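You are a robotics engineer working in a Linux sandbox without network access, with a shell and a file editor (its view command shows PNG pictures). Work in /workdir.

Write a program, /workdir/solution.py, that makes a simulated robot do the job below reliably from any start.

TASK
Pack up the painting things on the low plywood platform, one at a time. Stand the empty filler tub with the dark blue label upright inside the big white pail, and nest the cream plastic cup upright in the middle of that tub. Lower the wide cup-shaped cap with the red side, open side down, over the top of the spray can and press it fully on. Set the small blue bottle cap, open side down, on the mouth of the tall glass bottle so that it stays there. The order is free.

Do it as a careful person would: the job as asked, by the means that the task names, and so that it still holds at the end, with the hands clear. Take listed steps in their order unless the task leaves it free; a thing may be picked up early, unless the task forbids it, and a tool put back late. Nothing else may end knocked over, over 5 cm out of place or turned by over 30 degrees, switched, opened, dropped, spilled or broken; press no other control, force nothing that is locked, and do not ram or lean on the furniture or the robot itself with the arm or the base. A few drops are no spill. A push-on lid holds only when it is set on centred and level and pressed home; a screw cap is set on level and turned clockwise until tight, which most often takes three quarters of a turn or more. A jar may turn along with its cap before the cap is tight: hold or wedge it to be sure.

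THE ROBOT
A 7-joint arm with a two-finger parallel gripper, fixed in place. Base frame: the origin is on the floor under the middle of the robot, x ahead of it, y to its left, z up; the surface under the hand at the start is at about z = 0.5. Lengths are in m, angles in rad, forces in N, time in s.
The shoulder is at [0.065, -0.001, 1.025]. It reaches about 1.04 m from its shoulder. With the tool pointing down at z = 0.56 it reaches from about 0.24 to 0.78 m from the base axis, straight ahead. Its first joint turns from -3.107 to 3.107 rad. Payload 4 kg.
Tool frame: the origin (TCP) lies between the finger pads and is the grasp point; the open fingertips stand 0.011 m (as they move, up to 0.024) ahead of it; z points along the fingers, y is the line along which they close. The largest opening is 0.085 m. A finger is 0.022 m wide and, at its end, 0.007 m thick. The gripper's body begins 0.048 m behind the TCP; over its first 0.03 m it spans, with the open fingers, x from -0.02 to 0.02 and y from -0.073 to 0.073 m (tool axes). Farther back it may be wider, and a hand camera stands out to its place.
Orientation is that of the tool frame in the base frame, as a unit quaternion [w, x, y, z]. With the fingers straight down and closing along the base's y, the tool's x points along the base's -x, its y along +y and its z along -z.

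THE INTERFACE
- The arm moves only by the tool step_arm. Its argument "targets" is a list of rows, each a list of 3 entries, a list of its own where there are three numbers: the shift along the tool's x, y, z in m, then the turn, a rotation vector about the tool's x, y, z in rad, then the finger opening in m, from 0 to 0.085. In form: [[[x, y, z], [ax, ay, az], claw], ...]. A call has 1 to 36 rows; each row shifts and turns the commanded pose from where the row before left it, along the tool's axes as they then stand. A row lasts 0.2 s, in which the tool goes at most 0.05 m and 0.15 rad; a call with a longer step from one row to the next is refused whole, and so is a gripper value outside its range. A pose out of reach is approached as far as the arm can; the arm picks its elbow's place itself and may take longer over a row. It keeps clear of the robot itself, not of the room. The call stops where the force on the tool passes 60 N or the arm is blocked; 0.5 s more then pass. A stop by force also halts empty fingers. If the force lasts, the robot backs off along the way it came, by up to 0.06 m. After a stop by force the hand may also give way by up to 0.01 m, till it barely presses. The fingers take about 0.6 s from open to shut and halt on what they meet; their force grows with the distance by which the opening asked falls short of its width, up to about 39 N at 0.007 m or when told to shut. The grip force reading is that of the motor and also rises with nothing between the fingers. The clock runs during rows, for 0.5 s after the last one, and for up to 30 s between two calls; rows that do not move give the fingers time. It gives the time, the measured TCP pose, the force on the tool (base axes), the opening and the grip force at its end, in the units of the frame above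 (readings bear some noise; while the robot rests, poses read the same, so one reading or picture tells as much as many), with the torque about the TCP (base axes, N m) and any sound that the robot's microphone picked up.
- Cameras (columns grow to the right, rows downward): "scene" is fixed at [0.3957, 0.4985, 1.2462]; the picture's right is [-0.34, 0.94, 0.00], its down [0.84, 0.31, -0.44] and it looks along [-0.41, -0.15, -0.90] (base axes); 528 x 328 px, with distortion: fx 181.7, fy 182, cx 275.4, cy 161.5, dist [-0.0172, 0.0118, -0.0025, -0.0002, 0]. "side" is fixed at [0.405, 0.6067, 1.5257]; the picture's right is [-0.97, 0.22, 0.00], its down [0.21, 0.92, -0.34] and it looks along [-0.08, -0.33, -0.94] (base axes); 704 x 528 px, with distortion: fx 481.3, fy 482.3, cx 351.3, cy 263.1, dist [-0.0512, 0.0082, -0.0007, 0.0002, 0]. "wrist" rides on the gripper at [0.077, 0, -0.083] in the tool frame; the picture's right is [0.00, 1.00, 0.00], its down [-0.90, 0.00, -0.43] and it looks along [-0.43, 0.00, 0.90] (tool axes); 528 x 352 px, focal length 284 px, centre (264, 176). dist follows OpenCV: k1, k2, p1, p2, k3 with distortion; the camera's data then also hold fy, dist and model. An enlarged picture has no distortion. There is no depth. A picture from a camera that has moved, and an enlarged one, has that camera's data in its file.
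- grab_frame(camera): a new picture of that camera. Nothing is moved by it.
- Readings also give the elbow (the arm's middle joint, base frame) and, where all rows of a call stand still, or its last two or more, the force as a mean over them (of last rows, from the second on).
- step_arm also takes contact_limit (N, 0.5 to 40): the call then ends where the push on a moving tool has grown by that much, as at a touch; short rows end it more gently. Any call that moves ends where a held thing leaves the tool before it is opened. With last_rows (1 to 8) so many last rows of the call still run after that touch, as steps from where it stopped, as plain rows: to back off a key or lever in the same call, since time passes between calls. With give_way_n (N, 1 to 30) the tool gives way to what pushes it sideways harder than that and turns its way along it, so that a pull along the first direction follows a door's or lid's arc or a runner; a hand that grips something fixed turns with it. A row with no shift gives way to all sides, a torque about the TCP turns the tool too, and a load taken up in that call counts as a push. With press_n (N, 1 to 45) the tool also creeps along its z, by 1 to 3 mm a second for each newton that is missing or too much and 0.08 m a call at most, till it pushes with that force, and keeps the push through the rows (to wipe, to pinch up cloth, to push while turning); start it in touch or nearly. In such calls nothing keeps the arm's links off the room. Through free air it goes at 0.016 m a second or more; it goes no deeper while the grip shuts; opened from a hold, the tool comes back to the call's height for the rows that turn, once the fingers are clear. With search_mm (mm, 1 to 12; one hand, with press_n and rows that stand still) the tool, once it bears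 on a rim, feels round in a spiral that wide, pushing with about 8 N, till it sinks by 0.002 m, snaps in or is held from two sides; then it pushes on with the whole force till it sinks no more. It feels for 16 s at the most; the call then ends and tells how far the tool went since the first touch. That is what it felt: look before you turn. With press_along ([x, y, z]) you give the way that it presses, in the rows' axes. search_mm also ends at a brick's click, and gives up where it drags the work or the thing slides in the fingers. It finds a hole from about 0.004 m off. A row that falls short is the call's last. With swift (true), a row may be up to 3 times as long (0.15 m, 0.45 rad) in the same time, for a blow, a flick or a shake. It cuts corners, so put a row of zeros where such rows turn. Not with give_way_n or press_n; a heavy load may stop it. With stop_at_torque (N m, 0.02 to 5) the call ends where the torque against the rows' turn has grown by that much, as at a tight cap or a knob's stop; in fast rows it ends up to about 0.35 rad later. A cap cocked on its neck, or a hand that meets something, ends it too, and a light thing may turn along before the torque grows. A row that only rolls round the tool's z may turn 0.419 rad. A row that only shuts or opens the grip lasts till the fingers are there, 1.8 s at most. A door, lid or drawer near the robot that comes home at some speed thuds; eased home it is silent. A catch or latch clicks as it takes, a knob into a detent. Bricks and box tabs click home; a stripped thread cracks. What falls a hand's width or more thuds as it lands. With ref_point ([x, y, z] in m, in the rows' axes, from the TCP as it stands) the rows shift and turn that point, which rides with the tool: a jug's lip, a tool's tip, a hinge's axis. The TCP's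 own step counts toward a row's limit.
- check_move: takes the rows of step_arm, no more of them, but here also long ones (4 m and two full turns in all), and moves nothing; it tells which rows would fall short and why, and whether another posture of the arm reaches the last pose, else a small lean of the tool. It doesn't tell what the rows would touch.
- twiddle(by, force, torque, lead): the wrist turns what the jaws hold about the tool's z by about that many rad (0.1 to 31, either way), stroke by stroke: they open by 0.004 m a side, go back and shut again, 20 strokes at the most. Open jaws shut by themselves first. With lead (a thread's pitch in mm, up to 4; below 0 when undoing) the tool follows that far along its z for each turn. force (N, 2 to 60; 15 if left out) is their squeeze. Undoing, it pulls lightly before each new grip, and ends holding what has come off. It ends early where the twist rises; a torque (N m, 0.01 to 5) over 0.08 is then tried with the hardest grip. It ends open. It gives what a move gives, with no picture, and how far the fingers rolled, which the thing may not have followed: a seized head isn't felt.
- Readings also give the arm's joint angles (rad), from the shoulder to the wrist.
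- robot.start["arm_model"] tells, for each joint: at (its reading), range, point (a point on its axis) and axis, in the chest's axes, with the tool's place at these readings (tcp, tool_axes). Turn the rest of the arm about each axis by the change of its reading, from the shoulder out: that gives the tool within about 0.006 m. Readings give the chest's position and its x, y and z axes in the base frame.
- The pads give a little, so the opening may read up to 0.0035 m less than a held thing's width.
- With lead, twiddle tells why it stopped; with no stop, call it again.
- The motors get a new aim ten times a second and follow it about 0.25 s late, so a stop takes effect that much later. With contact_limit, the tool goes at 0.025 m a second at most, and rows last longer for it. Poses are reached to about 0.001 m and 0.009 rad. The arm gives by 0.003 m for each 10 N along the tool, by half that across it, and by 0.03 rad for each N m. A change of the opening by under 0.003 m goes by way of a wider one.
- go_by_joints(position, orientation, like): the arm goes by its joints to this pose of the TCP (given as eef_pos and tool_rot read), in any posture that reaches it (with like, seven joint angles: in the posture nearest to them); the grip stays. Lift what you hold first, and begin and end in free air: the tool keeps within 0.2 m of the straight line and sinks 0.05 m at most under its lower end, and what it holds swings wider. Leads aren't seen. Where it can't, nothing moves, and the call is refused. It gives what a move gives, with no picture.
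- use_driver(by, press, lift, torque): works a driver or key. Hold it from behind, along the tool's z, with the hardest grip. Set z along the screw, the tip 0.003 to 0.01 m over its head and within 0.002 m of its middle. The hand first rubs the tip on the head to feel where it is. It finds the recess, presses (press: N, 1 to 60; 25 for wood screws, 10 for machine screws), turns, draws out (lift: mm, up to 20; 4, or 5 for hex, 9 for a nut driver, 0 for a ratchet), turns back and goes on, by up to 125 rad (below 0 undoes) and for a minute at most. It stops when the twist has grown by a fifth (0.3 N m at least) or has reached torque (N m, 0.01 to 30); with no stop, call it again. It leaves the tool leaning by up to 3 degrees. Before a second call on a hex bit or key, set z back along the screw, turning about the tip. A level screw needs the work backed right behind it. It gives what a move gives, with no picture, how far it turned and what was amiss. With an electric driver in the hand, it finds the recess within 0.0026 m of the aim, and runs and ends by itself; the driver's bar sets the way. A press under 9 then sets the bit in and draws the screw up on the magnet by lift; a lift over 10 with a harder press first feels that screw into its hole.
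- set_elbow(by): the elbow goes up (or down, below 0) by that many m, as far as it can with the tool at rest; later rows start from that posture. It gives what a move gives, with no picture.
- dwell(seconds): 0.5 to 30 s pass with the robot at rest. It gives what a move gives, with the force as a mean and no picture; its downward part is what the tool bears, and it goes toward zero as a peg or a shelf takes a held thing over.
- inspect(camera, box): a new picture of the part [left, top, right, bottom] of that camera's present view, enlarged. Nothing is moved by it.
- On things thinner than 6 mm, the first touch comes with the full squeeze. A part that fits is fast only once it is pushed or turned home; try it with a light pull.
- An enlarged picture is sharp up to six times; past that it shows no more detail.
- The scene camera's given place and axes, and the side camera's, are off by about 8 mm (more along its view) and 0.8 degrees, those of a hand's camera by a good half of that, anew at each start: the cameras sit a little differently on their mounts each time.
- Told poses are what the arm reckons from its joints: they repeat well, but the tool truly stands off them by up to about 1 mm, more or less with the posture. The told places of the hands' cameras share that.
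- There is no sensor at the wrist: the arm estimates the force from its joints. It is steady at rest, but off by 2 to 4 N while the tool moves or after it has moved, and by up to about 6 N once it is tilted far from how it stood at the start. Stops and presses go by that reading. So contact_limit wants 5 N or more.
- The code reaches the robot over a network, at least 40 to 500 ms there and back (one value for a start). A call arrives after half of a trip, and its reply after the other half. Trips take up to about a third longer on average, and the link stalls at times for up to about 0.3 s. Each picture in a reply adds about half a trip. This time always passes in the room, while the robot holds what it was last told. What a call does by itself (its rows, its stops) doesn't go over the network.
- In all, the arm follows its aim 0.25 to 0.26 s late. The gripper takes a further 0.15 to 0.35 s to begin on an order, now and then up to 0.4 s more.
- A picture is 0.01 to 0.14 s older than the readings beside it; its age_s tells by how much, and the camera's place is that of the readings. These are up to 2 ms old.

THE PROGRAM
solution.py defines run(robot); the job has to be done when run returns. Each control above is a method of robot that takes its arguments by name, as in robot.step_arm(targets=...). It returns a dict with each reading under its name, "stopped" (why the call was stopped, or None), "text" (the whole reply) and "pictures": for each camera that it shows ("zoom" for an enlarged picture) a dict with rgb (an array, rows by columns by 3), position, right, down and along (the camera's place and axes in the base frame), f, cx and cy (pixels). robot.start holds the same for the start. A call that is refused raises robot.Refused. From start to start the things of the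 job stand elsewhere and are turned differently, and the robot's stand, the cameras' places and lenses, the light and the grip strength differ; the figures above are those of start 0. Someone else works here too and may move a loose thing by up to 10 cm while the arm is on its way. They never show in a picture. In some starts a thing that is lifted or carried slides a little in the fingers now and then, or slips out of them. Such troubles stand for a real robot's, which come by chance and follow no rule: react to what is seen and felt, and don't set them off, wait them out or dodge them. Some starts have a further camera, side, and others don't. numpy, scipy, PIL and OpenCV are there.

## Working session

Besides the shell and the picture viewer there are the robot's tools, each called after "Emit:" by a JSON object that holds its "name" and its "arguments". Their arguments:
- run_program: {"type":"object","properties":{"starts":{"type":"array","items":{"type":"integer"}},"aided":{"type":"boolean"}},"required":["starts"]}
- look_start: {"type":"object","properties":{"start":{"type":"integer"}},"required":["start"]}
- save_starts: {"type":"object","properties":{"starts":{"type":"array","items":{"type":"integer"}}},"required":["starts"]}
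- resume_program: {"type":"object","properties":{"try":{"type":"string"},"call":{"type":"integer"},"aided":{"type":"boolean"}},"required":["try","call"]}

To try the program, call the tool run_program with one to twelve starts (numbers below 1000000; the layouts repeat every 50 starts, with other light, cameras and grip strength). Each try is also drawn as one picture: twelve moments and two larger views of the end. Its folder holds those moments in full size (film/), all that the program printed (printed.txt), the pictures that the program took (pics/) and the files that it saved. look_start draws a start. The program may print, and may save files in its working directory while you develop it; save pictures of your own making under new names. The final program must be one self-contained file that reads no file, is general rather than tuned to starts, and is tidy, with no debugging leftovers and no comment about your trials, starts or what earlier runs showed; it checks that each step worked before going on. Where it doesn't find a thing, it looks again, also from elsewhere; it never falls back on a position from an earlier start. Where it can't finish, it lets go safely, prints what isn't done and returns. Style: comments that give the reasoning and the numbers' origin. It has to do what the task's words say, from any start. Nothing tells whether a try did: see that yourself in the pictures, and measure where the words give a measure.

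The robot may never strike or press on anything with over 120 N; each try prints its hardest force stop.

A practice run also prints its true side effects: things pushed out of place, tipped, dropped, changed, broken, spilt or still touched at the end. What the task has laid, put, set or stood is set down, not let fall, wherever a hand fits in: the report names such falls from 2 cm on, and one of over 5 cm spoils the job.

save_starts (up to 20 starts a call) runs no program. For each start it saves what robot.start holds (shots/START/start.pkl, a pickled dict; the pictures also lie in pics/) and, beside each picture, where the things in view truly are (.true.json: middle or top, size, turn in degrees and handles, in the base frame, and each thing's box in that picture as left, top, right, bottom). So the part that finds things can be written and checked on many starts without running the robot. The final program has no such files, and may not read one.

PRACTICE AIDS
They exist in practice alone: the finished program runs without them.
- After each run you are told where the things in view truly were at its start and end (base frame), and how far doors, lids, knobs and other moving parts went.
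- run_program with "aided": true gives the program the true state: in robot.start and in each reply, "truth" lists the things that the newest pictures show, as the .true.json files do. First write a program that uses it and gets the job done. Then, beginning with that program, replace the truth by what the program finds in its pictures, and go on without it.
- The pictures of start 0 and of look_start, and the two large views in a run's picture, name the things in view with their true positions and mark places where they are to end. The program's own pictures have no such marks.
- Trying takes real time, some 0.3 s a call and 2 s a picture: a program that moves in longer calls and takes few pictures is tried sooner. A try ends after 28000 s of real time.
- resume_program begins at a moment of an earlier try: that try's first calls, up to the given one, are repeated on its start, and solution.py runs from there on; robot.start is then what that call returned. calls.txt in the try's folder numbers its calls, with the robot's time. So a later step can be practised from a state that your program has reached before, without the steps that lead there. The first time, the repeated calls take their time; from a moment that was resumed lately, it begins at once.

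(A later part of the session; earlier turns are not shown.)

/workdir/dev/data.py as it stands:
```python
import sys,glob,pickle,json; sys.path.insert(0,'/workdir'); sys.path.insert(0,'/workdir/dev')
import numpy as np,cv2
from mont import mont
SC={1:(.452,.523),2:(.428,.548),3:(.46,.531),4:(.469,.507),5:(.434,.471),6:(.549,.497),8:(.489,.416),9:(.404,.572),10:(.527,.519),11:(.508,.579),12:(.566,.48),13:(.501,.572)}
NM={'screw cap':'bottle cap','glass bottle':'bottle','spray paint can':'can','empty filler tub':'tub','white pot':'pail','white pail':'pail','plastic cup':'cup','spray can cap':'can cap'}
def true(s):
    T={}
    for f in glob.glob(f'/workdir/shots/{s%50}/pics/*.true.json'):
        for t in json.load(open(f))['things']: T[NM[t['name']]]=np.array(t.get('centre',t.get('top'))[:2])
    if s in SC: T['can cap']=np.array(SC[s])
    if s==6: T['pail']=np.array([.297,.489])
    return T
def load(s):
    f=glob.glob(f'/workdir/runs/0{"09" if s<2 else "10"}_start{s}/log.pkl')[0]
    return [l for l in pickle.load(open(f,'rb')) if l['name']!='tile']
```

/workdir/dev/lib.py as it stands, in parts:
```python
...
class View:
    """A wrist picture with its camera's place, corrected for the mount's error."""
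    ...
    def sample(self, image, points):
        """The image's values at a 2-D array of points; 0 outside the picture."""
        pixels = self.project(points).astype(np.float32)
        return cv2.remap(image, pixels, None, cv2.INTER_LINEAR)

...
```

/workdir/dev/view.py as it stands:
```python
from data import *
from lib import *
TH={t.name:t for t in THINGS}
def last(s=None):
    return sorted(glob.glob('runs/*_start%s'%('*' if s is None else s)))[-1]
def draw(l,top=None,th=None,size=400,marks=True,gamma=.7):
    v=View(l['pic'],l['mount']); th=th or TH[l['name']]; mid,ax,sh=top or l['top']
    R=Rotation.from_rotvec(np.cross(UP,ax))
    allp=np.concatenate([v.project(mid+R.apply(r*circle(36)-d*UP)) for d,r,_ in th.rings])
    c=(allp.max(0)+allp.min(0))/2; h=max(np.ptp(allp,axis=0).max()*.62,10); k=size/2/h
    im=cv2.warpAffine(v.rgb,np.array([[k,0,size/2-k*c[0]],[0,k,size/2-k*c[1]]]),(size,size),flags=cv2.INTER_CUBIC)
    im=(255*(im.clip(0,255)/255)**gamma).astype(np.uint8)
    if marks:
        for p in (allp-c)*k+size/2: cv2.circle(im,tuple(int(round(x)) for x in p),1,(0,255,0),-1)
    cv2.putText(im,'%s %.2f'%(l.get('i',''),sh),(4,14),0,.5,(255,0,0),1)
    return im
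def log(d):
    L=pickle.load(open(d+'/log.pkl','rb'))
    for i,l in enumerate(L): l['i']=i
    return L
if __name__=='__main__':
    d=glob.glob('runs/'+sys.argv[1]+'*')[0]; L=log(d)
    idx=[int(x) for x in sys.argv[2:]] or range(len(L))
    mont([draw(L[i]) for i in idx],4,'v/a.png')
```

```bash
cd /workdir; for s in 1 3 4 6 7 9 12 19; do echo == $s; grep -m1 -A14 "^> seat cup" runs/026_start$s/trace.txt | grep -v "cup\* d.*w 0.04" | cut -c1-190 | head -7; done; grep -h "MOVED\|thud\|left the" runs/026*/trace.txt | cut -c1-170
```

```text
== 1
> seat cup call 89 t 197.1
  #17 tub d[-0.6 -0.4  0. ] tilt 0.0 sh 0.92 true err [-0.4  0.3  0.5] tilt 0 w 0.0472 0.0
  call 99 step_arm stopped: stopped in row 5: the force on the tool changed by as much a [] [0.2837, 0.5362, 0.6264] [-0.5, 0.3, -0.7] 0.0464 t 223.1
!! cup: the cup does not go down into the tub
> set_aside call 99 t 223.1
  MOVED empty filler tub [0.283, 0.536, 0.826] [0.3, 0.373, 0.539] 89 call 101
  call 101 step_arm stopped:  ['heard: thud'] [0.6403, 0.1178, 0.8822] [-0.4, 0.6, 0.3] 0.0464 t 230.1
== 3
> seat cup call 106 t 239.6
  #19 tub d[-0.8 -0.3  0. ] tilt 0.0 sh 0.91 true err [ 0.4 -0.9  0.6] tilt 0 w 0.048 0.1
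  call 116 step_arm stopped: stopped in row 4: the force on the tool changed by as much a [] [0.2484, 0.509, 0.6287] [0.0, -1.0, -2.0] 0.0465 t 265.7
!! cup: the cup does not go down into the tub
> set_aside call 116 t 265.7
  MOVED empty filler tub [0.248, 0.508, 0.825] [0.401, 0.355, 0.824] 0 call 118
  call 121 step_arm stopped: stopped in row 1: the force on the tool changed by as much a [] [0.4019, 0.3551, 0.6244] [0.0, 1.0, -1.3] 0.0465 t 275.5
== 4
> seat cup call 93 t 210.8
  #19 tub d[-0.9 -0.2  0. ] tilt 0.0 sh 0.92 true err [0.5 1.4 0.8] tilt 0 w 0.0468 0.0
> let_go call 101 t 236.7
> confirm cup call 103 t 241.4
  #22 cup* d[-8.6 -7.1 -4.6] tilt 11.0 sh 0.58 true err [ -4.2 -12.2  -2.5] tilt 2 w 0.0304 0.1
> survey call 106 t 245.8
  survey 2 []
== 6
> seat cup call 110 t 247.1
  #22 tub d[-0.4 -0.6  0. ] tilt 0.0 sh 0.96 true err [-0.4  0.3  0.2] tilt 0 w 0.0467 0.0
  call 118 step_arm stopped: stopped in row 4: the force on the tool changed by as much a [] [0.2991, 0.4922, 0.6289] [-0.3, 0.1, -2.4] 0.046 t 272.2
!! cup: the cup does not go down into the tub
> set_aside call 118 t 272.2
  MOVED empty filler tub [0.297, 0.49, 0.825] [0.439, 0.339, 0.824] 1 call 120
  call 123 step_arm stopped: stopped in row 1: the force on the tool changed by as much a [] [0.4412, 0.3431, 0.6241] [-1.5, -0.4, -1.6] 0.046 t 282.7
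== 7
> seat cup call 123 t 298.4
  #24 tub d[-0.5 -0.2  0. ] tilt 0.0 sh 0.98 true err [-1.  -0.5  1.4] tilt 0 w 0.0465 0.1
> let_go call 133 t 328.6
> confirm cup call 135 t 333.5
  #28 cup* d[-8.3 -7.5  2.8] tilt 8.3 sh 0.54 true err [-5.1 -3.8  4.2] tilt 0 w 0.0295 0.1
> survey call 138 t 338.2
  survey 3 []
== 9
> seat cup call 89 t 187.0
  #16 tub d[-0.6 -0.7  0. ] tilt 0.0 sh 0.88 true err [1.7 0.5 1.1] tilt 0 w 0.0477 0.1
  call 97 step_arm stopped: stopped in row 3: the force on the tool changed by as much a [] [0.1979, 0.521, 0.6329] [-1.2, 0.4, -1.1] 0.0468 t 208.9
!! cup: the cup does not go down into the tub
> set_aside call 97 t 208.9
  MOVED empty filler tub [0.195, 0.519, 0.823] [0.504, 0.154, 0.823] 2 call 99
  call 102 step_arm stopped: stopped in row 1: the force on the tool changed by as much a [] [0.5061, 0.1529, 0.6251] [-0.6, 0.0, 0.8] 0.0468 t 219.8
== 12
> seat cup call 110 t 238.2
  #22 tub d[0.4 0.2 0. ] tilt 0.0 sh 0.87 true err [-0.1 -1.5 -0.2] tilt 0 w 0.0473 0.1
> let_go call 118 t 261.9
> confirm cup call 120 t 266.5
  #25 cup* d[-9.3 -6.8 -4. ] tilt 13.6 sh 0.60 true err [ 0.6 -7.6 -3.4] tilt 1 w 0.03 0.0
> survey call 123 t 270.7
  survey 2 []
== 19
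> seat cup call 72 t 184.4
  #14 tub d[-0.3 -0.3  0. ] tilt 0.0 sh 0.96 true err [0.5 1.3 1.1] tilt 0 w 0.0476 0.0
  call 80 step_arm stopped: stopped in row 4: the force on the tool changed by as much a [] [0.1079, 0.4654, 0.6289] [3.3, -1.7, -1.4] 0.0468 t 209.8
!! cup: the cup does not go down into the tub
> set_aside call 80 t 209.8
  MOVED empty filler tub [0.108, 0.464, 0.826] [0.391, 0.447, 0.826] 1 call 82
  call 85 step_arm stopped: stopped in row 1: the force on the tool changed by as much a [] [0.391, 0.4494, 0.6229] [0.1, -4.0, 1.5] 0.0468 t 221.5
  MOVED empty filler tub [0.283, 0.536, 0.826] [0.3, 0.373, 0.539] 89 call 101
  call 101 step_arm stopped:  ['heard: thud'] [0.6403, 0.1178, 0.8822] [-0.4, 0.6, 0.3] 0.0464 t 230.1
  call 175 step_arm stopped:  ['heard: thud'] [0.1411, 0.4396, 1.118] [0.6, 1.5, 0.3] 0.0853 t 401.2
  MOVED empty filler tub [0.108, 0.464, 0.826] [0.391, 0.447, 0.826] 1 call 82
  MOVED plastic cup [0.715, 0.158, 0.542] [0.66, 0.227, 0.542] 0 call 82
  MOVED empty filler tub [0.248, 0.508, 0.825] [0.401, 0.355, 0.824] 0 call 118
  MOVED empty filler tub [0.297, 0.49, 0.825] [0.439, 0.339, 0.824] 1 call 120
  MOVED plastic cup [0.662, 0.333, 0.542] [0.631, 0.383, 0.542] 0 call 65
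  MOVED empty filler tub [0.195, 0.519, 0.823] [0.504, 0.154, 0.823] 2 call 99
```

```bash
cd /workdir; cat > dev/t22.py <<'E'
from view import *
ims=[]
for d in ('026_start4','026_start6','026_start9'):
    L=log('runs/'+d)
    for n in ('tub','cup'):
        l=[l for l in L if l['name']==n and not l['held'] and len(l['args'])==2][0]
        v=View(l['pic'],l['mount']); mid=l['top'][0]; yaw=np.radians(l['truth']['yaw']); W=1500; H=130
        R=TH[n].rings[-1][1]; rr=np.linspace(R+.003,R-.005,H); th=yaw+np.arange(W)*2*np.pi/W
        P=mid+rr[:,None,None]*np.c_[np.cos(th),np.sin(th),0*th][None]
        im=v.sample(v.rgb,P); im=(255*(im.clip(0,255)/255)**.8).astype(np.uint8)
        for k in range(14): im[:8,int(k*W/14)]=(255,0,0)
        cv2.putText(im,'%s %s yaw %d'%(d,n,l['truth']['yaw']),(30,24),0,.5,(255,0,0),1); ims.append(im)
cv2.imwrite('v/a.png',np.vstack(ims)[...,::-1])
E
python3 dev/t22.py
```

```text
(no output)
```

View /workdir/v/a.png

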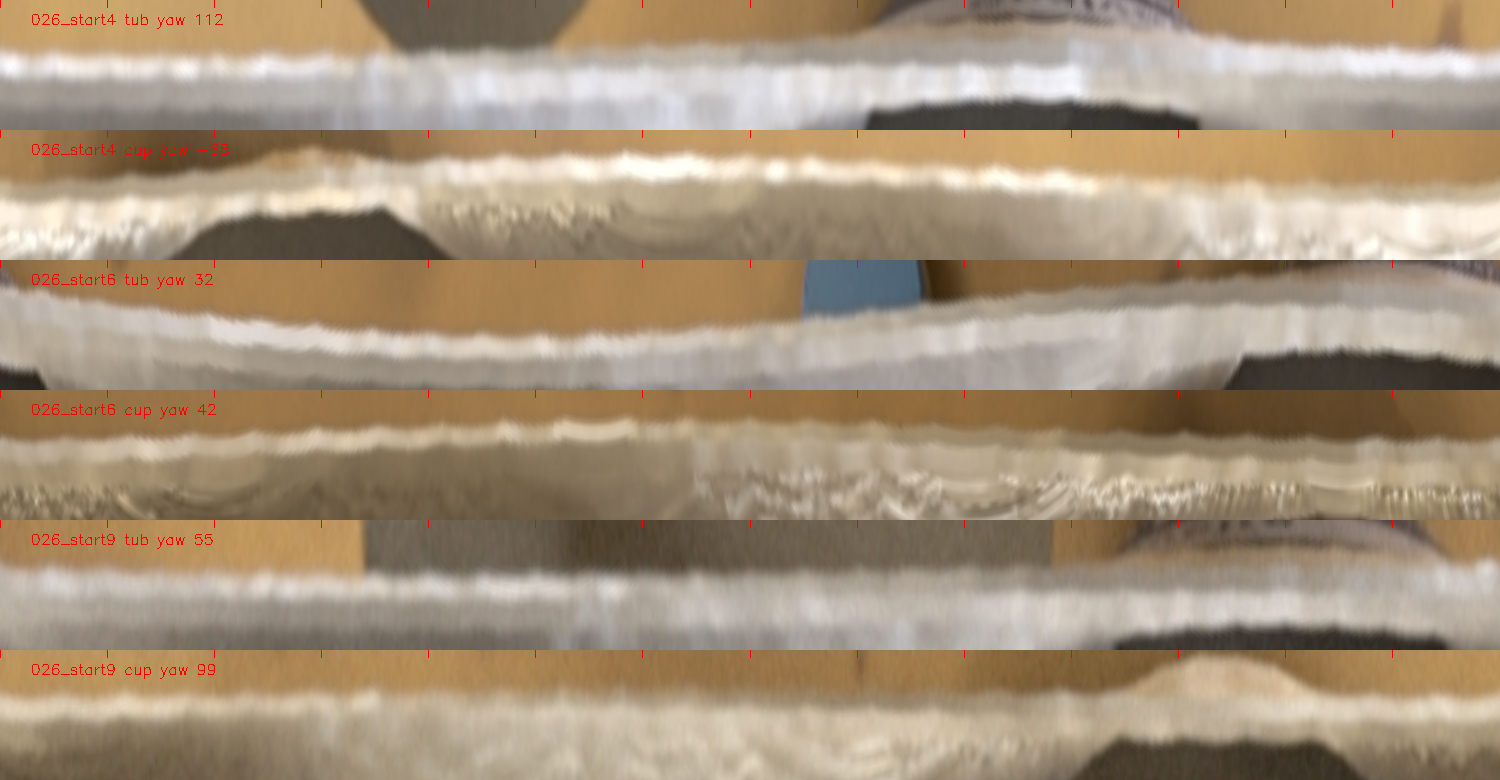

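```bash
cd /workdir; ls; wc -l src/*; cat src/a_head.py src/b_view.py
```

```text
dev
mont.py
pics
runs
shots
show.sh
solution.py
src
start0
v
  103 src/a_head.py
   66 src/b_view.py
   61 src/c_calib.py
  111 src/d_find.py
   94 src/e_fit.py
  126 src/f_arm.py
   62 src/g_plan.py
  416 src/h_job.py
 1039 total
"""Pack up the painting things: tub into the pail, cup into the tub, and a cap
each on the spray can and on the glass bottle.

All seeing is done with the wrist camera. Its mount is first calibrated on the
specks in the plywood; the things are then found by colour and shape, and
measured again from close by right before the hand goes to them.
Lengths are in m, angles in rad, forces in N.
"""
import itertools
from contextlib import suppress
from dataclasses import dataclass

import cv2
import numpy as np
from scipy.optimize import least_squares
from scipy.spatial import cKDTree
from scipy.spatial.transform import Rotation

UP = np.array([0.0, 0.0, 1.0])


class Setback(Exception):
    """A step did not go as it should; the message says how."""


# ---------------------------------------------------------------- the things

@dataclass(frozen=True)
class Thing:
    """A body of revolution. Sizes are measured in calibrated wrist pictures."""
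    name: str
    profile: tuple      # its outline, as (height, radius) from the foot up
    bands: tuple        # (height, paint) where its side shows a telling colour
    face: tuple         # (height, paint) of what it shows from above
    least_score: float  # for being found: midway between its own score and bare places'
    rings: tuple        # its edges: (depth under its top, radius, 1 if facing up to 0 if outward)
    least_share: float  # of its outline that must show these edges, likewise

    @property
    def height(self):
        return self.profile[-1][0]

    @property
    def width(self):
        return max(r for _, r in self.profile)

    def radius(self, height):
        return np.interp(height, *zip(*self.profile))


PAIL = Thing("pail", profile=((0, .062), (.19, .074), (.2, .078)),
             bands=((.06, "stained"), (.15, "stained")), face=(.2, "white"), least_score=.45,
             rings=((.001, .0715, 1), (0, .0777, 1)), least_share=.45)
TUB = Thing("tub", profile=((0, .039), (.135, .042)),
            bands=((.03, "navy"), (.055, "navy"), (.08, "navy")), face=(.135, "white"), least_score=.45,
            rings=((0, .0387, 1), (.001, .0419, 1)), least_share=.33)
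CUP = Thing("cup", profile=((0, .029), (.085, .037)),
            bands=((.025, "cream"), (.06, "cream")), face=(.085, "cream"), least_score=.55,
            rings=((0, .0362, 1), (0, .0374, 1)), least_share=.33)
CAN = Thing("spray can", profile=((0, .033), (.137, .033), (.158, .015), (.16, .006), (.172, .006)),
            bands=((.03, "brown"), (.09, "brown"), (.12, "yellow")), face=(.14, "silver"), least_score=.3,
            rings=((0, .006, 1), (.035, .033, 1)), least_share=.5)
CAN_CAP = Thing("spray can's cap", profile=((0, .033), (.05, .0315)),
                bands=((.025, "red"),), face=(.05, "turquoise"), least_score=.55,
                rings=((0, .0311, 1),), least_share=.5)
BOTTLE = Thing("glass bottle", profile=((0, .03), (.15, .03), (.19, .025), (.225, .014), (.254, .014)),
               bands=((.02, "glass"), (.07, "glass"), (.12, "glass")), face=(.15, "glass"), least_score=.42,
               rings=((.022, .0094, 1), (.085, .027, 1)), least_share=.7)
BOTTLE_CAP = Thing("bottle cap", profile=((0, .016), (.014, .016)),
                   bands=(), face=(.014, "blue"), least_score=.45,
                   rings=((0, .01443, 1), (.001, .01543, .5), (.014, .01543, 0)), least_share=.75)

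# The most telling colours come first: what is found no longer confuses the rest.
THINGS = (CAN_CAP, BOTTLE_CAP, PAIL, TUB, BOTTLE, CUP, CAN)

# A colour is (log R/G, log G/B, log brightness), each less the plywood's in the
# same picture, which cancels cast and exposure. Given are the median over the
# surface and about 1.5 times its spread.
PAINTS = {
    "white": ((-.26, -.60, -.1), (.06, .08, 1.2)),
    "stained": ((-.17, -.50, 0.), (.09, .16, .6)),
    "navy": ((-.18, -.80, -.8), (.10, .15, .6)),
    "cream": ((-.17, -.41, -.2), (.06, .08, 1.0)),
    "brown": ((.11, -.33, -1.1), (.14, .20, .4)),
    "yellow": ((-.06, 1.0, -.15), (.12, .50, .5)),
    "silver": ((-.24, -.51, .1), (.08, .12, .8)),
    "red": ((.63, .14, -.9), (.22, .35, .5)),
    "turquoise": ((-.97, -.71, .34), (.20, .12, .3)),
    "blue": ((-.80, -.92, -.4), (.25, .14, .35)),
    "glass": ((-.17, -.32, .14), (.06, .10, .25)),
}


def circle(count):
    """Unit vectors all round, level."""
    turn = np.arange(count) * 2 * np.pi / count
    return np.c_[np.cos(turn), np.sin(turn), np.zeros(count)]


def apart(a, b):
    """Distance as seen from above."""
    return np.linalg.norm(np.asarray(a)[..., :2] - np.asarray(b)[..., :2], axis=-1)


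# ------------------------------------------------------------------ pictures

class View:
    """A wrist picture with its camera's place, corrected for the mount's error."""

    def __init__(self, picture, mount):
        self.picture = picture
        self.rgb = np.asarray(picture["rgb"], np.float32)
        self.focal = picture["f"]
        self.centre = np.array([picture["cx"], picture["cy"]]) - 0.5    # OpenCV's pixel grid
        self.remount(mount)

    def remount(self, mount):
        """mount: a shift and a rotation vector, both in the camera's own axes."""
        told = np.c_[self.picture["right"], self.picture["down"], self.picture["along"]]
        self.place = self.picture["position"] + told @ mount[:3]
        self.axes = told @ Rotation.from_rotvec(mount[3:6]).as_matrix()

    def project(self, points):
        local = (points - self.place) @ self.axes
        return self.centre + self.focal * local[..., :2] / np.maximum(local[..., 2:], 1e-3)

    def rays(self, pixels):
        flat = (pixels - self.centre) / self.focal
        return np.concatenate([flat, np.ones_like(flat[..., :1])], -1) @ self.axes.T

    def on_level(self, pixels, z):
        rays = self.rays(pixels)
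        return self.place + rays * (z - self.place[2]) / rays[..., 2:]

    def sample(self, image, points):
        """The image's values at a 2-D array of points; 0 outside the picture."""
        pixels = self.project(points).astype(np.float32)
        return cv2.remap(image, pixels, None, cv2.INTER_LINEAR)

    def colours(self, blur=1.0):
        rgb = cv2.GaussianBlur(self.rgb, (0, 0), blur) + 4      # tames the grain in dark parts
        red, green, blue = np.log(rgb).transpose(2, 0, 1)
        return np.dstack([red - green, green - blue, np.log(rgb.mean(2))])

    def plywood(self):
        """Mask of the plywood, whose hues lie along one line from shade to sun."""
        a, b, light = self.colours().transpose(2, 0, 1)
        return (b > .42) & (b < .95) & (abs(a - .17 - .24 * b) < .1) & (light > np.log(35))


def edge_image(view, blur):
    """Colour structure tensor, in units of the picture's own grain."""
    rgb = cv2.GaussianBlur(view.rgb, (0, 0), blur)
    gx, gy = cv2.Sobel(rgb, cv2.CV_32F, 1, 0), cv2.Sobel(rgb, cv2.CV_32F, 0, 1)
    tensor = np.dstack([(gx * gx).sum(2), 2 * (gx * gy).sum(2), (gy * gy).sum(2)])
    return tensor / np.float32(np.median(tensor[..., 0] + tensor[..., 2]) + 0.5)


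def edge_strength(view, edges, points, normals):
    """At points: of the edges that lie across the normals in the picture, and of all edges."""
    xx, xy, yy = np.moveaxis(view.sample(edges, points), -1, 0)
    x, y = np.moveaxis(normals, -1, 0)
    return np.maximum(xx * x * x + xy * x * y + yy * y * y, 0) / (x * x + y * y + 1e-9), xx + yy


def level_grid(low, high, step, z):
    x, y = np.meshgrid(np.arange(low[0], high[0], step), np.arange(low[1], high[1], step))
    return np.dstack([x, y, np.full_like(x, z)])
```

```bash
cd /workdir; cat src/h_job.py
```

```text
# ------------------------------------------------------------------- the job

@dataclass(frozen=True)
class Grip:
    free: float     # the opening that leaves the thing free
    hold: float     # the opening asked to hold it; 0 is the full squeeze
    bite: float     # how far the fingertips reach past its top


# The tub is as wide as the open hand, and no finger fits between cup and tub, so
# both are held from inside: the fingers' backs, 0.013 out from the pads, are spread
# a few mm past the wall. The cup is held near its rim, to reach far into the tub.
GRIPS = {
    TUB: Grip(0.03, 0.057, 0.021),
    CUP: Grip(0.03, 0.047, 0.012),
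    CAN_CAP: Grip(OPEN, 0.0, 0.026),
    BOTTLE_CAP: Grip(0.046, 0.0, 0.0115),
}

# What each thing goes on or in, and how high its foot then is over that one's foot.
SEATS = {
    TUB: (PAIL, 0.004),
    CUP: (TUB, 0.0055),
    BOTTLE_CAP: (BOTTLE, 0.2442),
    CAN_CAP: (CAN, 0.144),
}


LOOK_DOWN = 0.4     # the lean with which the tilted camera looks about straight down
AFAR = 0.11         # extra height for a first look

# (radius, z, bearings) of the hand for looking over the quarter ahead and to the left.
SWEEPS = ((0.45, 1.12, (0.0, 0.47, 0.93, 1.4)), (0.62, 0.92, (-0.15, 0.25, 0.65, 1.05, 1.45)))


def grip_offset(thing, yaw, lean, shift=0.0):
    """From the middle of the thing's top to the TCP that holds it; shift moves the
    pads sideways along it, toward yaw."""
    grip = GRIPS[thing]
    pads = fingertip(grip.hold or 2 * thing.width) - grip.bite / 2
    # A leaning finger, 0.022 wide, dips one corner.
    return ((0.011 * abs(np.sin(lean)) - grip.bite / 2) * UP
            - pads * tool_axes(yaw, lean)[:, 2] + shift * tool_axes(yaw, 0)[:, 0])


class Job:
    def __init__(self, robot):
        self.arm = Arm(robot)
        self.level = 0.5            # the platform's top, until it is measured
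        self.corners = None         # the platform's outline
        self.feet = {}              # where things stand
        self.placed = set()
        self.held = None            # the thing in the hand ...
        self.hold = None            # ... and its Top, in the tool frame
        self.bias = 0.0             # how much too high it measures there

    # ---- looking

    def sweep(self, radius, z, bearings):
        """Pictures from above, on an arc round the robot."""
        if to_polar(self.arm.place)[1] > np.mean(bearings):
            bearings = bearings[::-1]
        self.rise()
        self.arm.opening = OPEN
        views = []
        for bearing in bearings:
            self.arm.move(from_polar(radius, bearing, z), bearing, LOOK_DOWN)
            views.append(self.arm.look())
        self.arm.raise_elbow()
        return views

    def prepare(self):
        """Find the platform, calibrate the camera on it and locate the things."""
        arm = self.arm
        views = self.sweep(*SWEEPS[0])
        bearing = to_polar(np.r_[platform_outline(views, self.level).mean(0), 0])[1]
        # Turning the camera about the upright shows its shift; leaning it, its height.
        for radius, z, turn, lean in ((.53, .92, 0, .8), (.58, .86, -1.5, 0), (.62, .86, 0, 0),
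                                      (.58, .86, 1.5, 0), (.52, .86, 2.6, 0)):
            arm.move(from_polar(radius, bearing, z), bearing + turn, lean)
            views.append(arm.look())
        arm.mount, self.level, matches = calibrate(views)
        if matches < 40:
            raise Setback("too few specks on the plywood to calibrate the camera")
        self.corners = platform_outline(views, self.level)
        self.locate(views)

    def locate(self, views):
        """Note where the things stand; tells whether all were found."""
        capped = {SEATS[cap][0]: self.feet[SEATS[cap][0]] for cap in self.placed & {CAN_CAP, BOTTLE_CAP}}
        sought = [thing for thing in THINGS if thing not in self.placed and thing not in capped]
        found = find_things(views, sought, spots_within(self.corners, self.level, 0.005, 0.005), capped)
        if PAIL in found and TUB in self.placed and apart(found[PAIL], self.feet[TUB]) > 0.015:
            for thing in self.placed & {TUB, CUP}:      # they have gone along with the pail
                self.feet[thing] = np.r_[found[PAIL][:2], self.feet[thing][2]]
        for thing in sought:
            self.feet.pop(thing, None)
        self.feet.update(found)
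        return len(found) == len(sought)

    def survey(self):
        """Look at everything afresh, and from more places while something is missing."""
        views = []
        for sweep in SWEEPS:
            views += self.sweep(*sweep)
            if self.locate(views):
                break

    def top_of(self, thing):
        if thing not in self.feet:
            raise Setback(f"the {thing.name} is not to be seen")
        return self.feet[thing] + thing.height * UP

    def measure(self, thing, reach):
        """Measure a standing thing from where the camera is."""
        middle = self.top_of(thing)
        view = self.arm.look_at(middle, thing.rings[-1][1] + reach + 0.004)
        top = measure_top(view, thing, middle, reach)
        if top.share < thing.least_share:
            raise Setback(f"the {thing.name} is not where it was")
        self.feet[thing] = top.middle - thing.height * UP
        return top.middle

    def viewpoint(self, point, lean):
        """A yaw with which the arm can hold the camera straight over point."""
        z = self.travel_height()
        yaw = best_yaw(np.r_[point[:2], z], lambda yaw: -self.arm.camera_offset(yaw, lean) * [1, 1, 0],
                       lean, OPEN, z + AFAR, {})[1]
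        if yaw is None:
            raise Setback("a place is too far away to look down on")
        return yaw

    def sight(self, thing, yaw=None, lean=LOOK_DOWN):
        """Measure a standing thing from straight above."""
        top = self.top_of(thing)
        yaw = self.viewpoint(top, lean) if yaw is None else yaw
        offset = self.arm.camera_offset(yaw, lean)
        if thing in (PAIL, TUB):    # too wide for the picture's edge, where an upright hand sees down
            offset *= 0.5
        # The glass shows true circles only from near its axis: begin from afar.
        self.hover(top - offset, yaw, lean, above=AFAR if thing is BOTTLE else 0)
        top = self.measure(thing, 0.015)
        if thing in (BOTTLE, CAN):
            self.hover(top - offset, yaw, lean)
            self.measure(thing, 0.002)

    def measure_held(self):
        """Measure the held thing; its Top in the base frame."""
        arm, thing = self.arm, self.held
        middle, axis = arm.place + arm.axes @ self.hold.middle, arm.axes @ self.hold.axis
        view = arm.look_at(middle, thing.rings[-1][1] + 0.012)
        top = measure_top(view, thing, middle, 0.008, 0.008, axis)
        if top.share < thing.least_share:
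            raise Setback(f"the {thing.name} is not in the hand as it should be")
        top.middle -= self.bias * UP
        # Tub and cup are 2 mm out of round, which blurs the fit: only more is a slide.
        if thing in (TUB, CUP) and np.linalg.norm(top.middle - middle) < 0.006:
            top.middle = middle
        if np.linalg.norm(top.axis - axis) < (0.08 if thing in (TUB, CUP) else 0.02):
            top.axis = axis
        self.hold = Top((top.middle - arm.place) @ arm.axes, top.axis @ arm.axes, top.share)
        return top

    def confirm(self, thing):
        """See whether the thing sits on its seat, level and all the way down."""
        seat = self.seat_of(thing) + thing.height * UP
        # Into the pail one sees from above only; a cap's height and tilt show from aside.
        aside = 0.0 if thing in (TUB, CUP) else 0.08
        yaw = self.viewpoint(seat, LOOK_DOWN)
        self.hover(seat + aside * tool_axes(yaw, 0)[:, 1] - self.arm.camera_offset(yaw, LOOK_DOWN), yaw, LOOK_DOWN)
        reach = 0.03 if thing is TUB else 0.008
        view = self.arm.look_at(seat, thing.rings[-1][1] + reach + 0.004)
        top = measure_top(view, thing, seat, reach, 0.012)
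        if top.share < thing.least_share:
            raise Setback(f"the {thing.name} is not to be seen at the {SEATS[thing][0].name}")
        self.feet[thing] = np.r_[top.middle[:2], seat[2] - thing.height]
        self.placed.add(thing)

    # ---- getting about

    def travel_height(self, thing=None):
        """Of the TCP, with the fingers and what they hold 3 cm over the bottle."""
        hanging = thing.height + 0.012 if thing else 0.0
        return self.level + BOTTLE.height + 0.03 + max(hanging, 0.03)

    def rise(self):
        top = self.travel_height(self.held)
        if self.arm.place[2] < top - 0.005:
            self.arm.move(np.r_[self.arm.place[:2], top])

    def hover(self, place, yaw, lean, above=0.0):
        self.rise()
        self.arm.move(np.r_[place[:2], self.travel_height(self.held) + above], yaw, lean)

    def approach(self, thing, foot, lean, shift=0.0):
        """(cost, yaw) for the hand at the thing when it stands at foot. What it then
        stands in or on is known to leave room."""
        grip = GRIPS[thing]
        others = {other: at for other, at in self.feet.items()
                  if other is not thing and apart(at, foot) > other.radius(0)}
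        return best_yaw(foot + thing.height * UP, lambda yaw: grip_offset(thing, yaw, lean, shift),
                        lean, max(grip.free, grip.hold), self.travel_height(thing), others)

    def seat_of(self, thing):
        base, height = SEATS[thing]
        return self.top_of(base) + (height - base.height) * UP

    def plan(self, thing):
        """(yaw, lean, shift) to pick it, and whether it can then go straight to its seat."""
        foot = self.top_of(thing) - thing.height * UP
        shifts = (0.0, -0.005, 0.005) if thing is BOTTLE_CAP else (0.0,)
        options = sorted((3 * abs(lean) + 150 * abs(shift), lean, shift)
                         for lean in np.arange(-9, 15) * 0.05 for shift in shifts)
        least, best = np.inf, None
        for cost, lean, shift in options:
            if cost >= least:
                break
            squeeze, yaw = self.approach(thing, foot, lean, shift)
            # It keeps its lean in the hand. Only an upright hand fits into the pail,
            # and the camera sees straight down past a cap from 0 to 0.3 only.
            fits = lean == 0 or (0 < lean < 0.31 and thing in (CAN_CAP, BOTTLE_CAP))
            seating = self.approach(thing, self.seat_of(thing), lean)[0] if fits and yaw is not None else np.inf
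            # Setting it down on the way, to take it anew, is rated as a tight squeeze.
            cost += squeeze + min(seating, 1.5)
            if cost < least:
                least, best = cost, (yaw, lean, shift, seating < 3)
        if best is None:
            raise Setback(f"there is no room for the hand at the {thing.name}")
        return best

    # ---- taking and setting down

    def pick(self, thing, yaw, lean, shift):
        arm, grip = self.arm, GRIPS[thing]
        offset = grip_offset(thing, yaw, lean, shift)
        self.hover(self.top_of(thing) + offset, yaw, max(lean, 0))
        arm.raise_elbow()
        arm.grip(grip.free)
        top = self.measure(thing, 0.015)
        self.hover(top + offset, yaw, lean)
        above = (grip.bite + 0.02) * UP
        arm.move(top + offset + above, contact_limit=12)
        top = self.measure(thing, 0.005)
        arm.move(top + offset + 0.6 * above)
        arm.move(top + offset, contact_limit=10)
        arm.grip(grip.hold)
        arm.heard = ""
        # The fingers centre it between them.
        self.held, self.hold = thing, Top((top - arm.place) @ arm.axes * [1, 0, 1], UP @ arm.axes, 1.0)
        del self.feet[thing]
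        # As long as it stands, its height is known: that tells the error of the measure.
        self.bias = 0.0
        self.bias = self.measure_held().middle[2] - top[2]
        arm.move(arm.place + 0.03 * UP, step=0.01)
        self.measure_held()

    def upright(self):
        """The lean with which the held thing hangs upright."""
        return np.arctan2(self.hold.axis[0], -self.hold.axis[2])

    def hand_over(self, foot, yaw, lean):
        """Where the TCP is when the middle of the held thing's foot is at foot."""
        return foot - tool_axes(yaw, lean) @ (self.hold.middle - self.held.height * self.hold.axis)

    def carry(self, foot, tip=0.0, **options):
        """Move the held thing's foot there, upright or tipped; tells how far above it ended."""
        arm, lean = self.arm, self.upright() + tip
        place = self.hand_over(foot, arm.yaw, lean)
        arm.go(place, lean=lean, **options)
        if self.lost():
            raise Setback(f"the {self.held.name} has slipped out of the hand")
        return arm.place[2] - place[2]

    def lost(self):
        """Whether the held thing is gone. Spread fingers do not tell; its fall does."""
        return "thud" in self.arm.heard if GRIPS[self.held].hold else self.arm.reply["width"] < 0.01

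    def let_go(self):
        arm, thing = self.arm, self.held
        arm.grip(GRIPS[thing].free)
        self.held = None
        arm.go(arm.place + 0.04 * UP, step=0.01)

    def set_aside(self):
        """Stand the held thing on a free spot within easy reach."""
        arm, thing, lean = self.arm, self.held, self.upright()
        spots = spots_within(self.corners, self.level, 0.07, 0.02)
        room = np.min([apart(spots, foot) - other.width for other, foot in self.feet.items()], 0)
        merit = (np.minimum(room, 0.12) - 0.05 * apart(spots, arm.place)
                 - np.maximum(abs(apart(spots, SHOULDER) - 0.55) - 0.12, 0))
        for foot in spots[np.argsort(-merit)[:30]]:
            yaw = self.approach(thing, foot, lean)[1]
            if yaw is not None:
                break
        else:
            raise Setback(f"there is no free spot for the {thing.name}")
        self.hover(self.hand_over(foot, yaw, lean), yaw, lean)
        self.carry(foot + 0.03 * UP)
        with suppress(Setback):     # however it hangs, it has to be put down
            self.measure_held()
        self.carry(foot - 0.002 * UP, contact_limit=6)
        self.let_go()
        self.feet[thing] = foot

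    def fetch(self, thing):
        for _ in range(2):
            # The sweep's 5 mm are too rough where the hand passes close to a tall thing.
            for other in (BOTTLE, CAN):
                capped = any(SEATS[cap][0] is other for cap in self.placed)
                if not capped and apart(self.top_of(other), self.top_of(thing)) < 0.12:
                    self.sight(other)
            yaw, lean, shift, direct = self.plan(thing)
            self.pick(thing, yaw, lean, shift)
            if direct:
                return
            self.set_aside()
        raise Setback(f"the {thing.name} cannot be held so that it fits its place")

    # ---- seating

    def line_up(self, gap):
        """Measure the seat, and bring the held thing in line with it, gap over its top."""
        thing, base, lean = self.held, SEATS[self.held][0], self.upright()
        yaw = self.approach(thing, self.seat_of(thing), lean)[1]
        if yaw is None or not -0.08 < lean < (0.08 if thing in (TUB, CUP) else 0.38):
            raise Setback(f"the {thing.name} is not held so that it fits its place")
        # With the same yaw for both, the camera's remaining error cancels.
        self.sight(base, yaw, max(lean, 0))
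        self.hover(self.hand_over(self.top_of(base), yaw, lean), yaw, lean)
        foot = self.top_of(base) + gap * UP
        self.measure_held()
        for _ in range(3):
            self.carry(foot, contact_limit=10)
            top = self.measure_held()
            if apart(top.middle, foot) < 0.0007 and top.tilt < 0.03:
                return
        if apart(top.middle, foot) > 0.002 or top.tilt > 0.06:
            raise Setback(f"the {thing.name} does not come in line with the {base.name}")

    def stand_tub(self):
        self.line_up(0.005)
        if self.carry(self.seat_of(TUB) - 0.002 * UP, contact_limit=8) > 0.008:
            raise Setback("the tub does not go down to the pail's floor")

    def nest_cup(self):
        self.line_up(0.005)
        # The knuckles meet the tub's rim when the cup's is 0.029 under it.
        if self.carry(self.top_of(TUB) - (CUP.height + 0.029) * UP, contact_limit=10) > 0.004:
            raise Setback("the cup does not go down into the tub")

    def cap_bottle(self):
        """The cap has under 0.5 mm of play, less than the arm can aim. So it is tipped,
        its low side hooked over the mouth and drawn against the neck, and levelled."""
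        self.line_up(0.01)
        mouth, low = self.top_of(BOTTLE), -tool_axes(self.arm.yaw, 0)[:, 0]
        self.carry(mouth + 0.0027 * low + 0.009 * UP, tip=0.3)
        self.carry(mouth + 0.0027 * low, tip=0.3, step=0.002)
        self.carry(mouth - 0.0012 * low, tip=0.3, step=0.001)
        self.carry(mouth - 0.0008 * low - 0.0025 * UP, step=0.006)
        self.carry(self.seat_of(BOTTLE_CAP) - 0.001 * UP, step=0.002, contact_limit=6)
        top = self.measure_held()
        if top.middle[2] - BOTTLE_CAP.height > self.seat_of(BOTTLE_CAP)[2] + 0.003 or top.tilt > 0.1:
            raise Setback("the bottle cap does not go down over the mouth")

    def cap_can(self):
        arm, seat = self.arm, self.seat_of(CAN_CAP)
        self.line_up(0.005)
        resting = arm.reply["wrist_force"][2]
        self.carry(self.seat_of(CAN_CAP), contact_limit=8)
        for _ in range(10):
            push = arm.reply["wrist_force"][2] - resting
            print('   push',round(push,1),(arm.place*1e3).round(1),'snap' in arm.reply['text'])
            if "snap" in arm.reply["text"] or push > 35:
                break
            arm.go(arm.place - 0.002 * UP)
        arm.go(arm.place + 0.0005 * push * UP)      # the arm's give, so that it lets go calmly
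        top = self.measure_held()
        print('   cap over seat',round((top.middle[2] - CAN_CAP.height - seat[2])*1e3,1),arm.reply["wrist_force"])
        if top.middle[2] - CAN_CAP.height > seat[2] + 0.002 or top.tilt > 0.05:
            raise Setback("the spray can's cap does not go fully on")

    def seat(self, thing):
        steps = {TUB: self.stand_tub, CUP: self.nest_cup, BOTTLE_CAP: self.cap_bottle, CAN_CAP: self.cap_can}
        steps[thing]()
        self.let_go()

    def free_hand(self):
        if self.held and not self.lost():
            self.set_aside()
        elif self.held:
            self.let_go()

    def pack(self, thing):
        for attempt in range(4):
            try:
                if attempt:
                    self.free_hand()
                if attempt or self.placed:
                    self.survey()
                if thing in self.feet:
                    self.fetch(thing)
                    self.seat(thing)
                return self.confirm(thing)
            except Setback as trouble:
                print(f"{thing.name}: {trouble}")

    def run(self):
        self.prepare()
        for thing in SEATS:
            self.pack(thing)
        self.rise()


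def run(robot):
    Job(robot).run()
```

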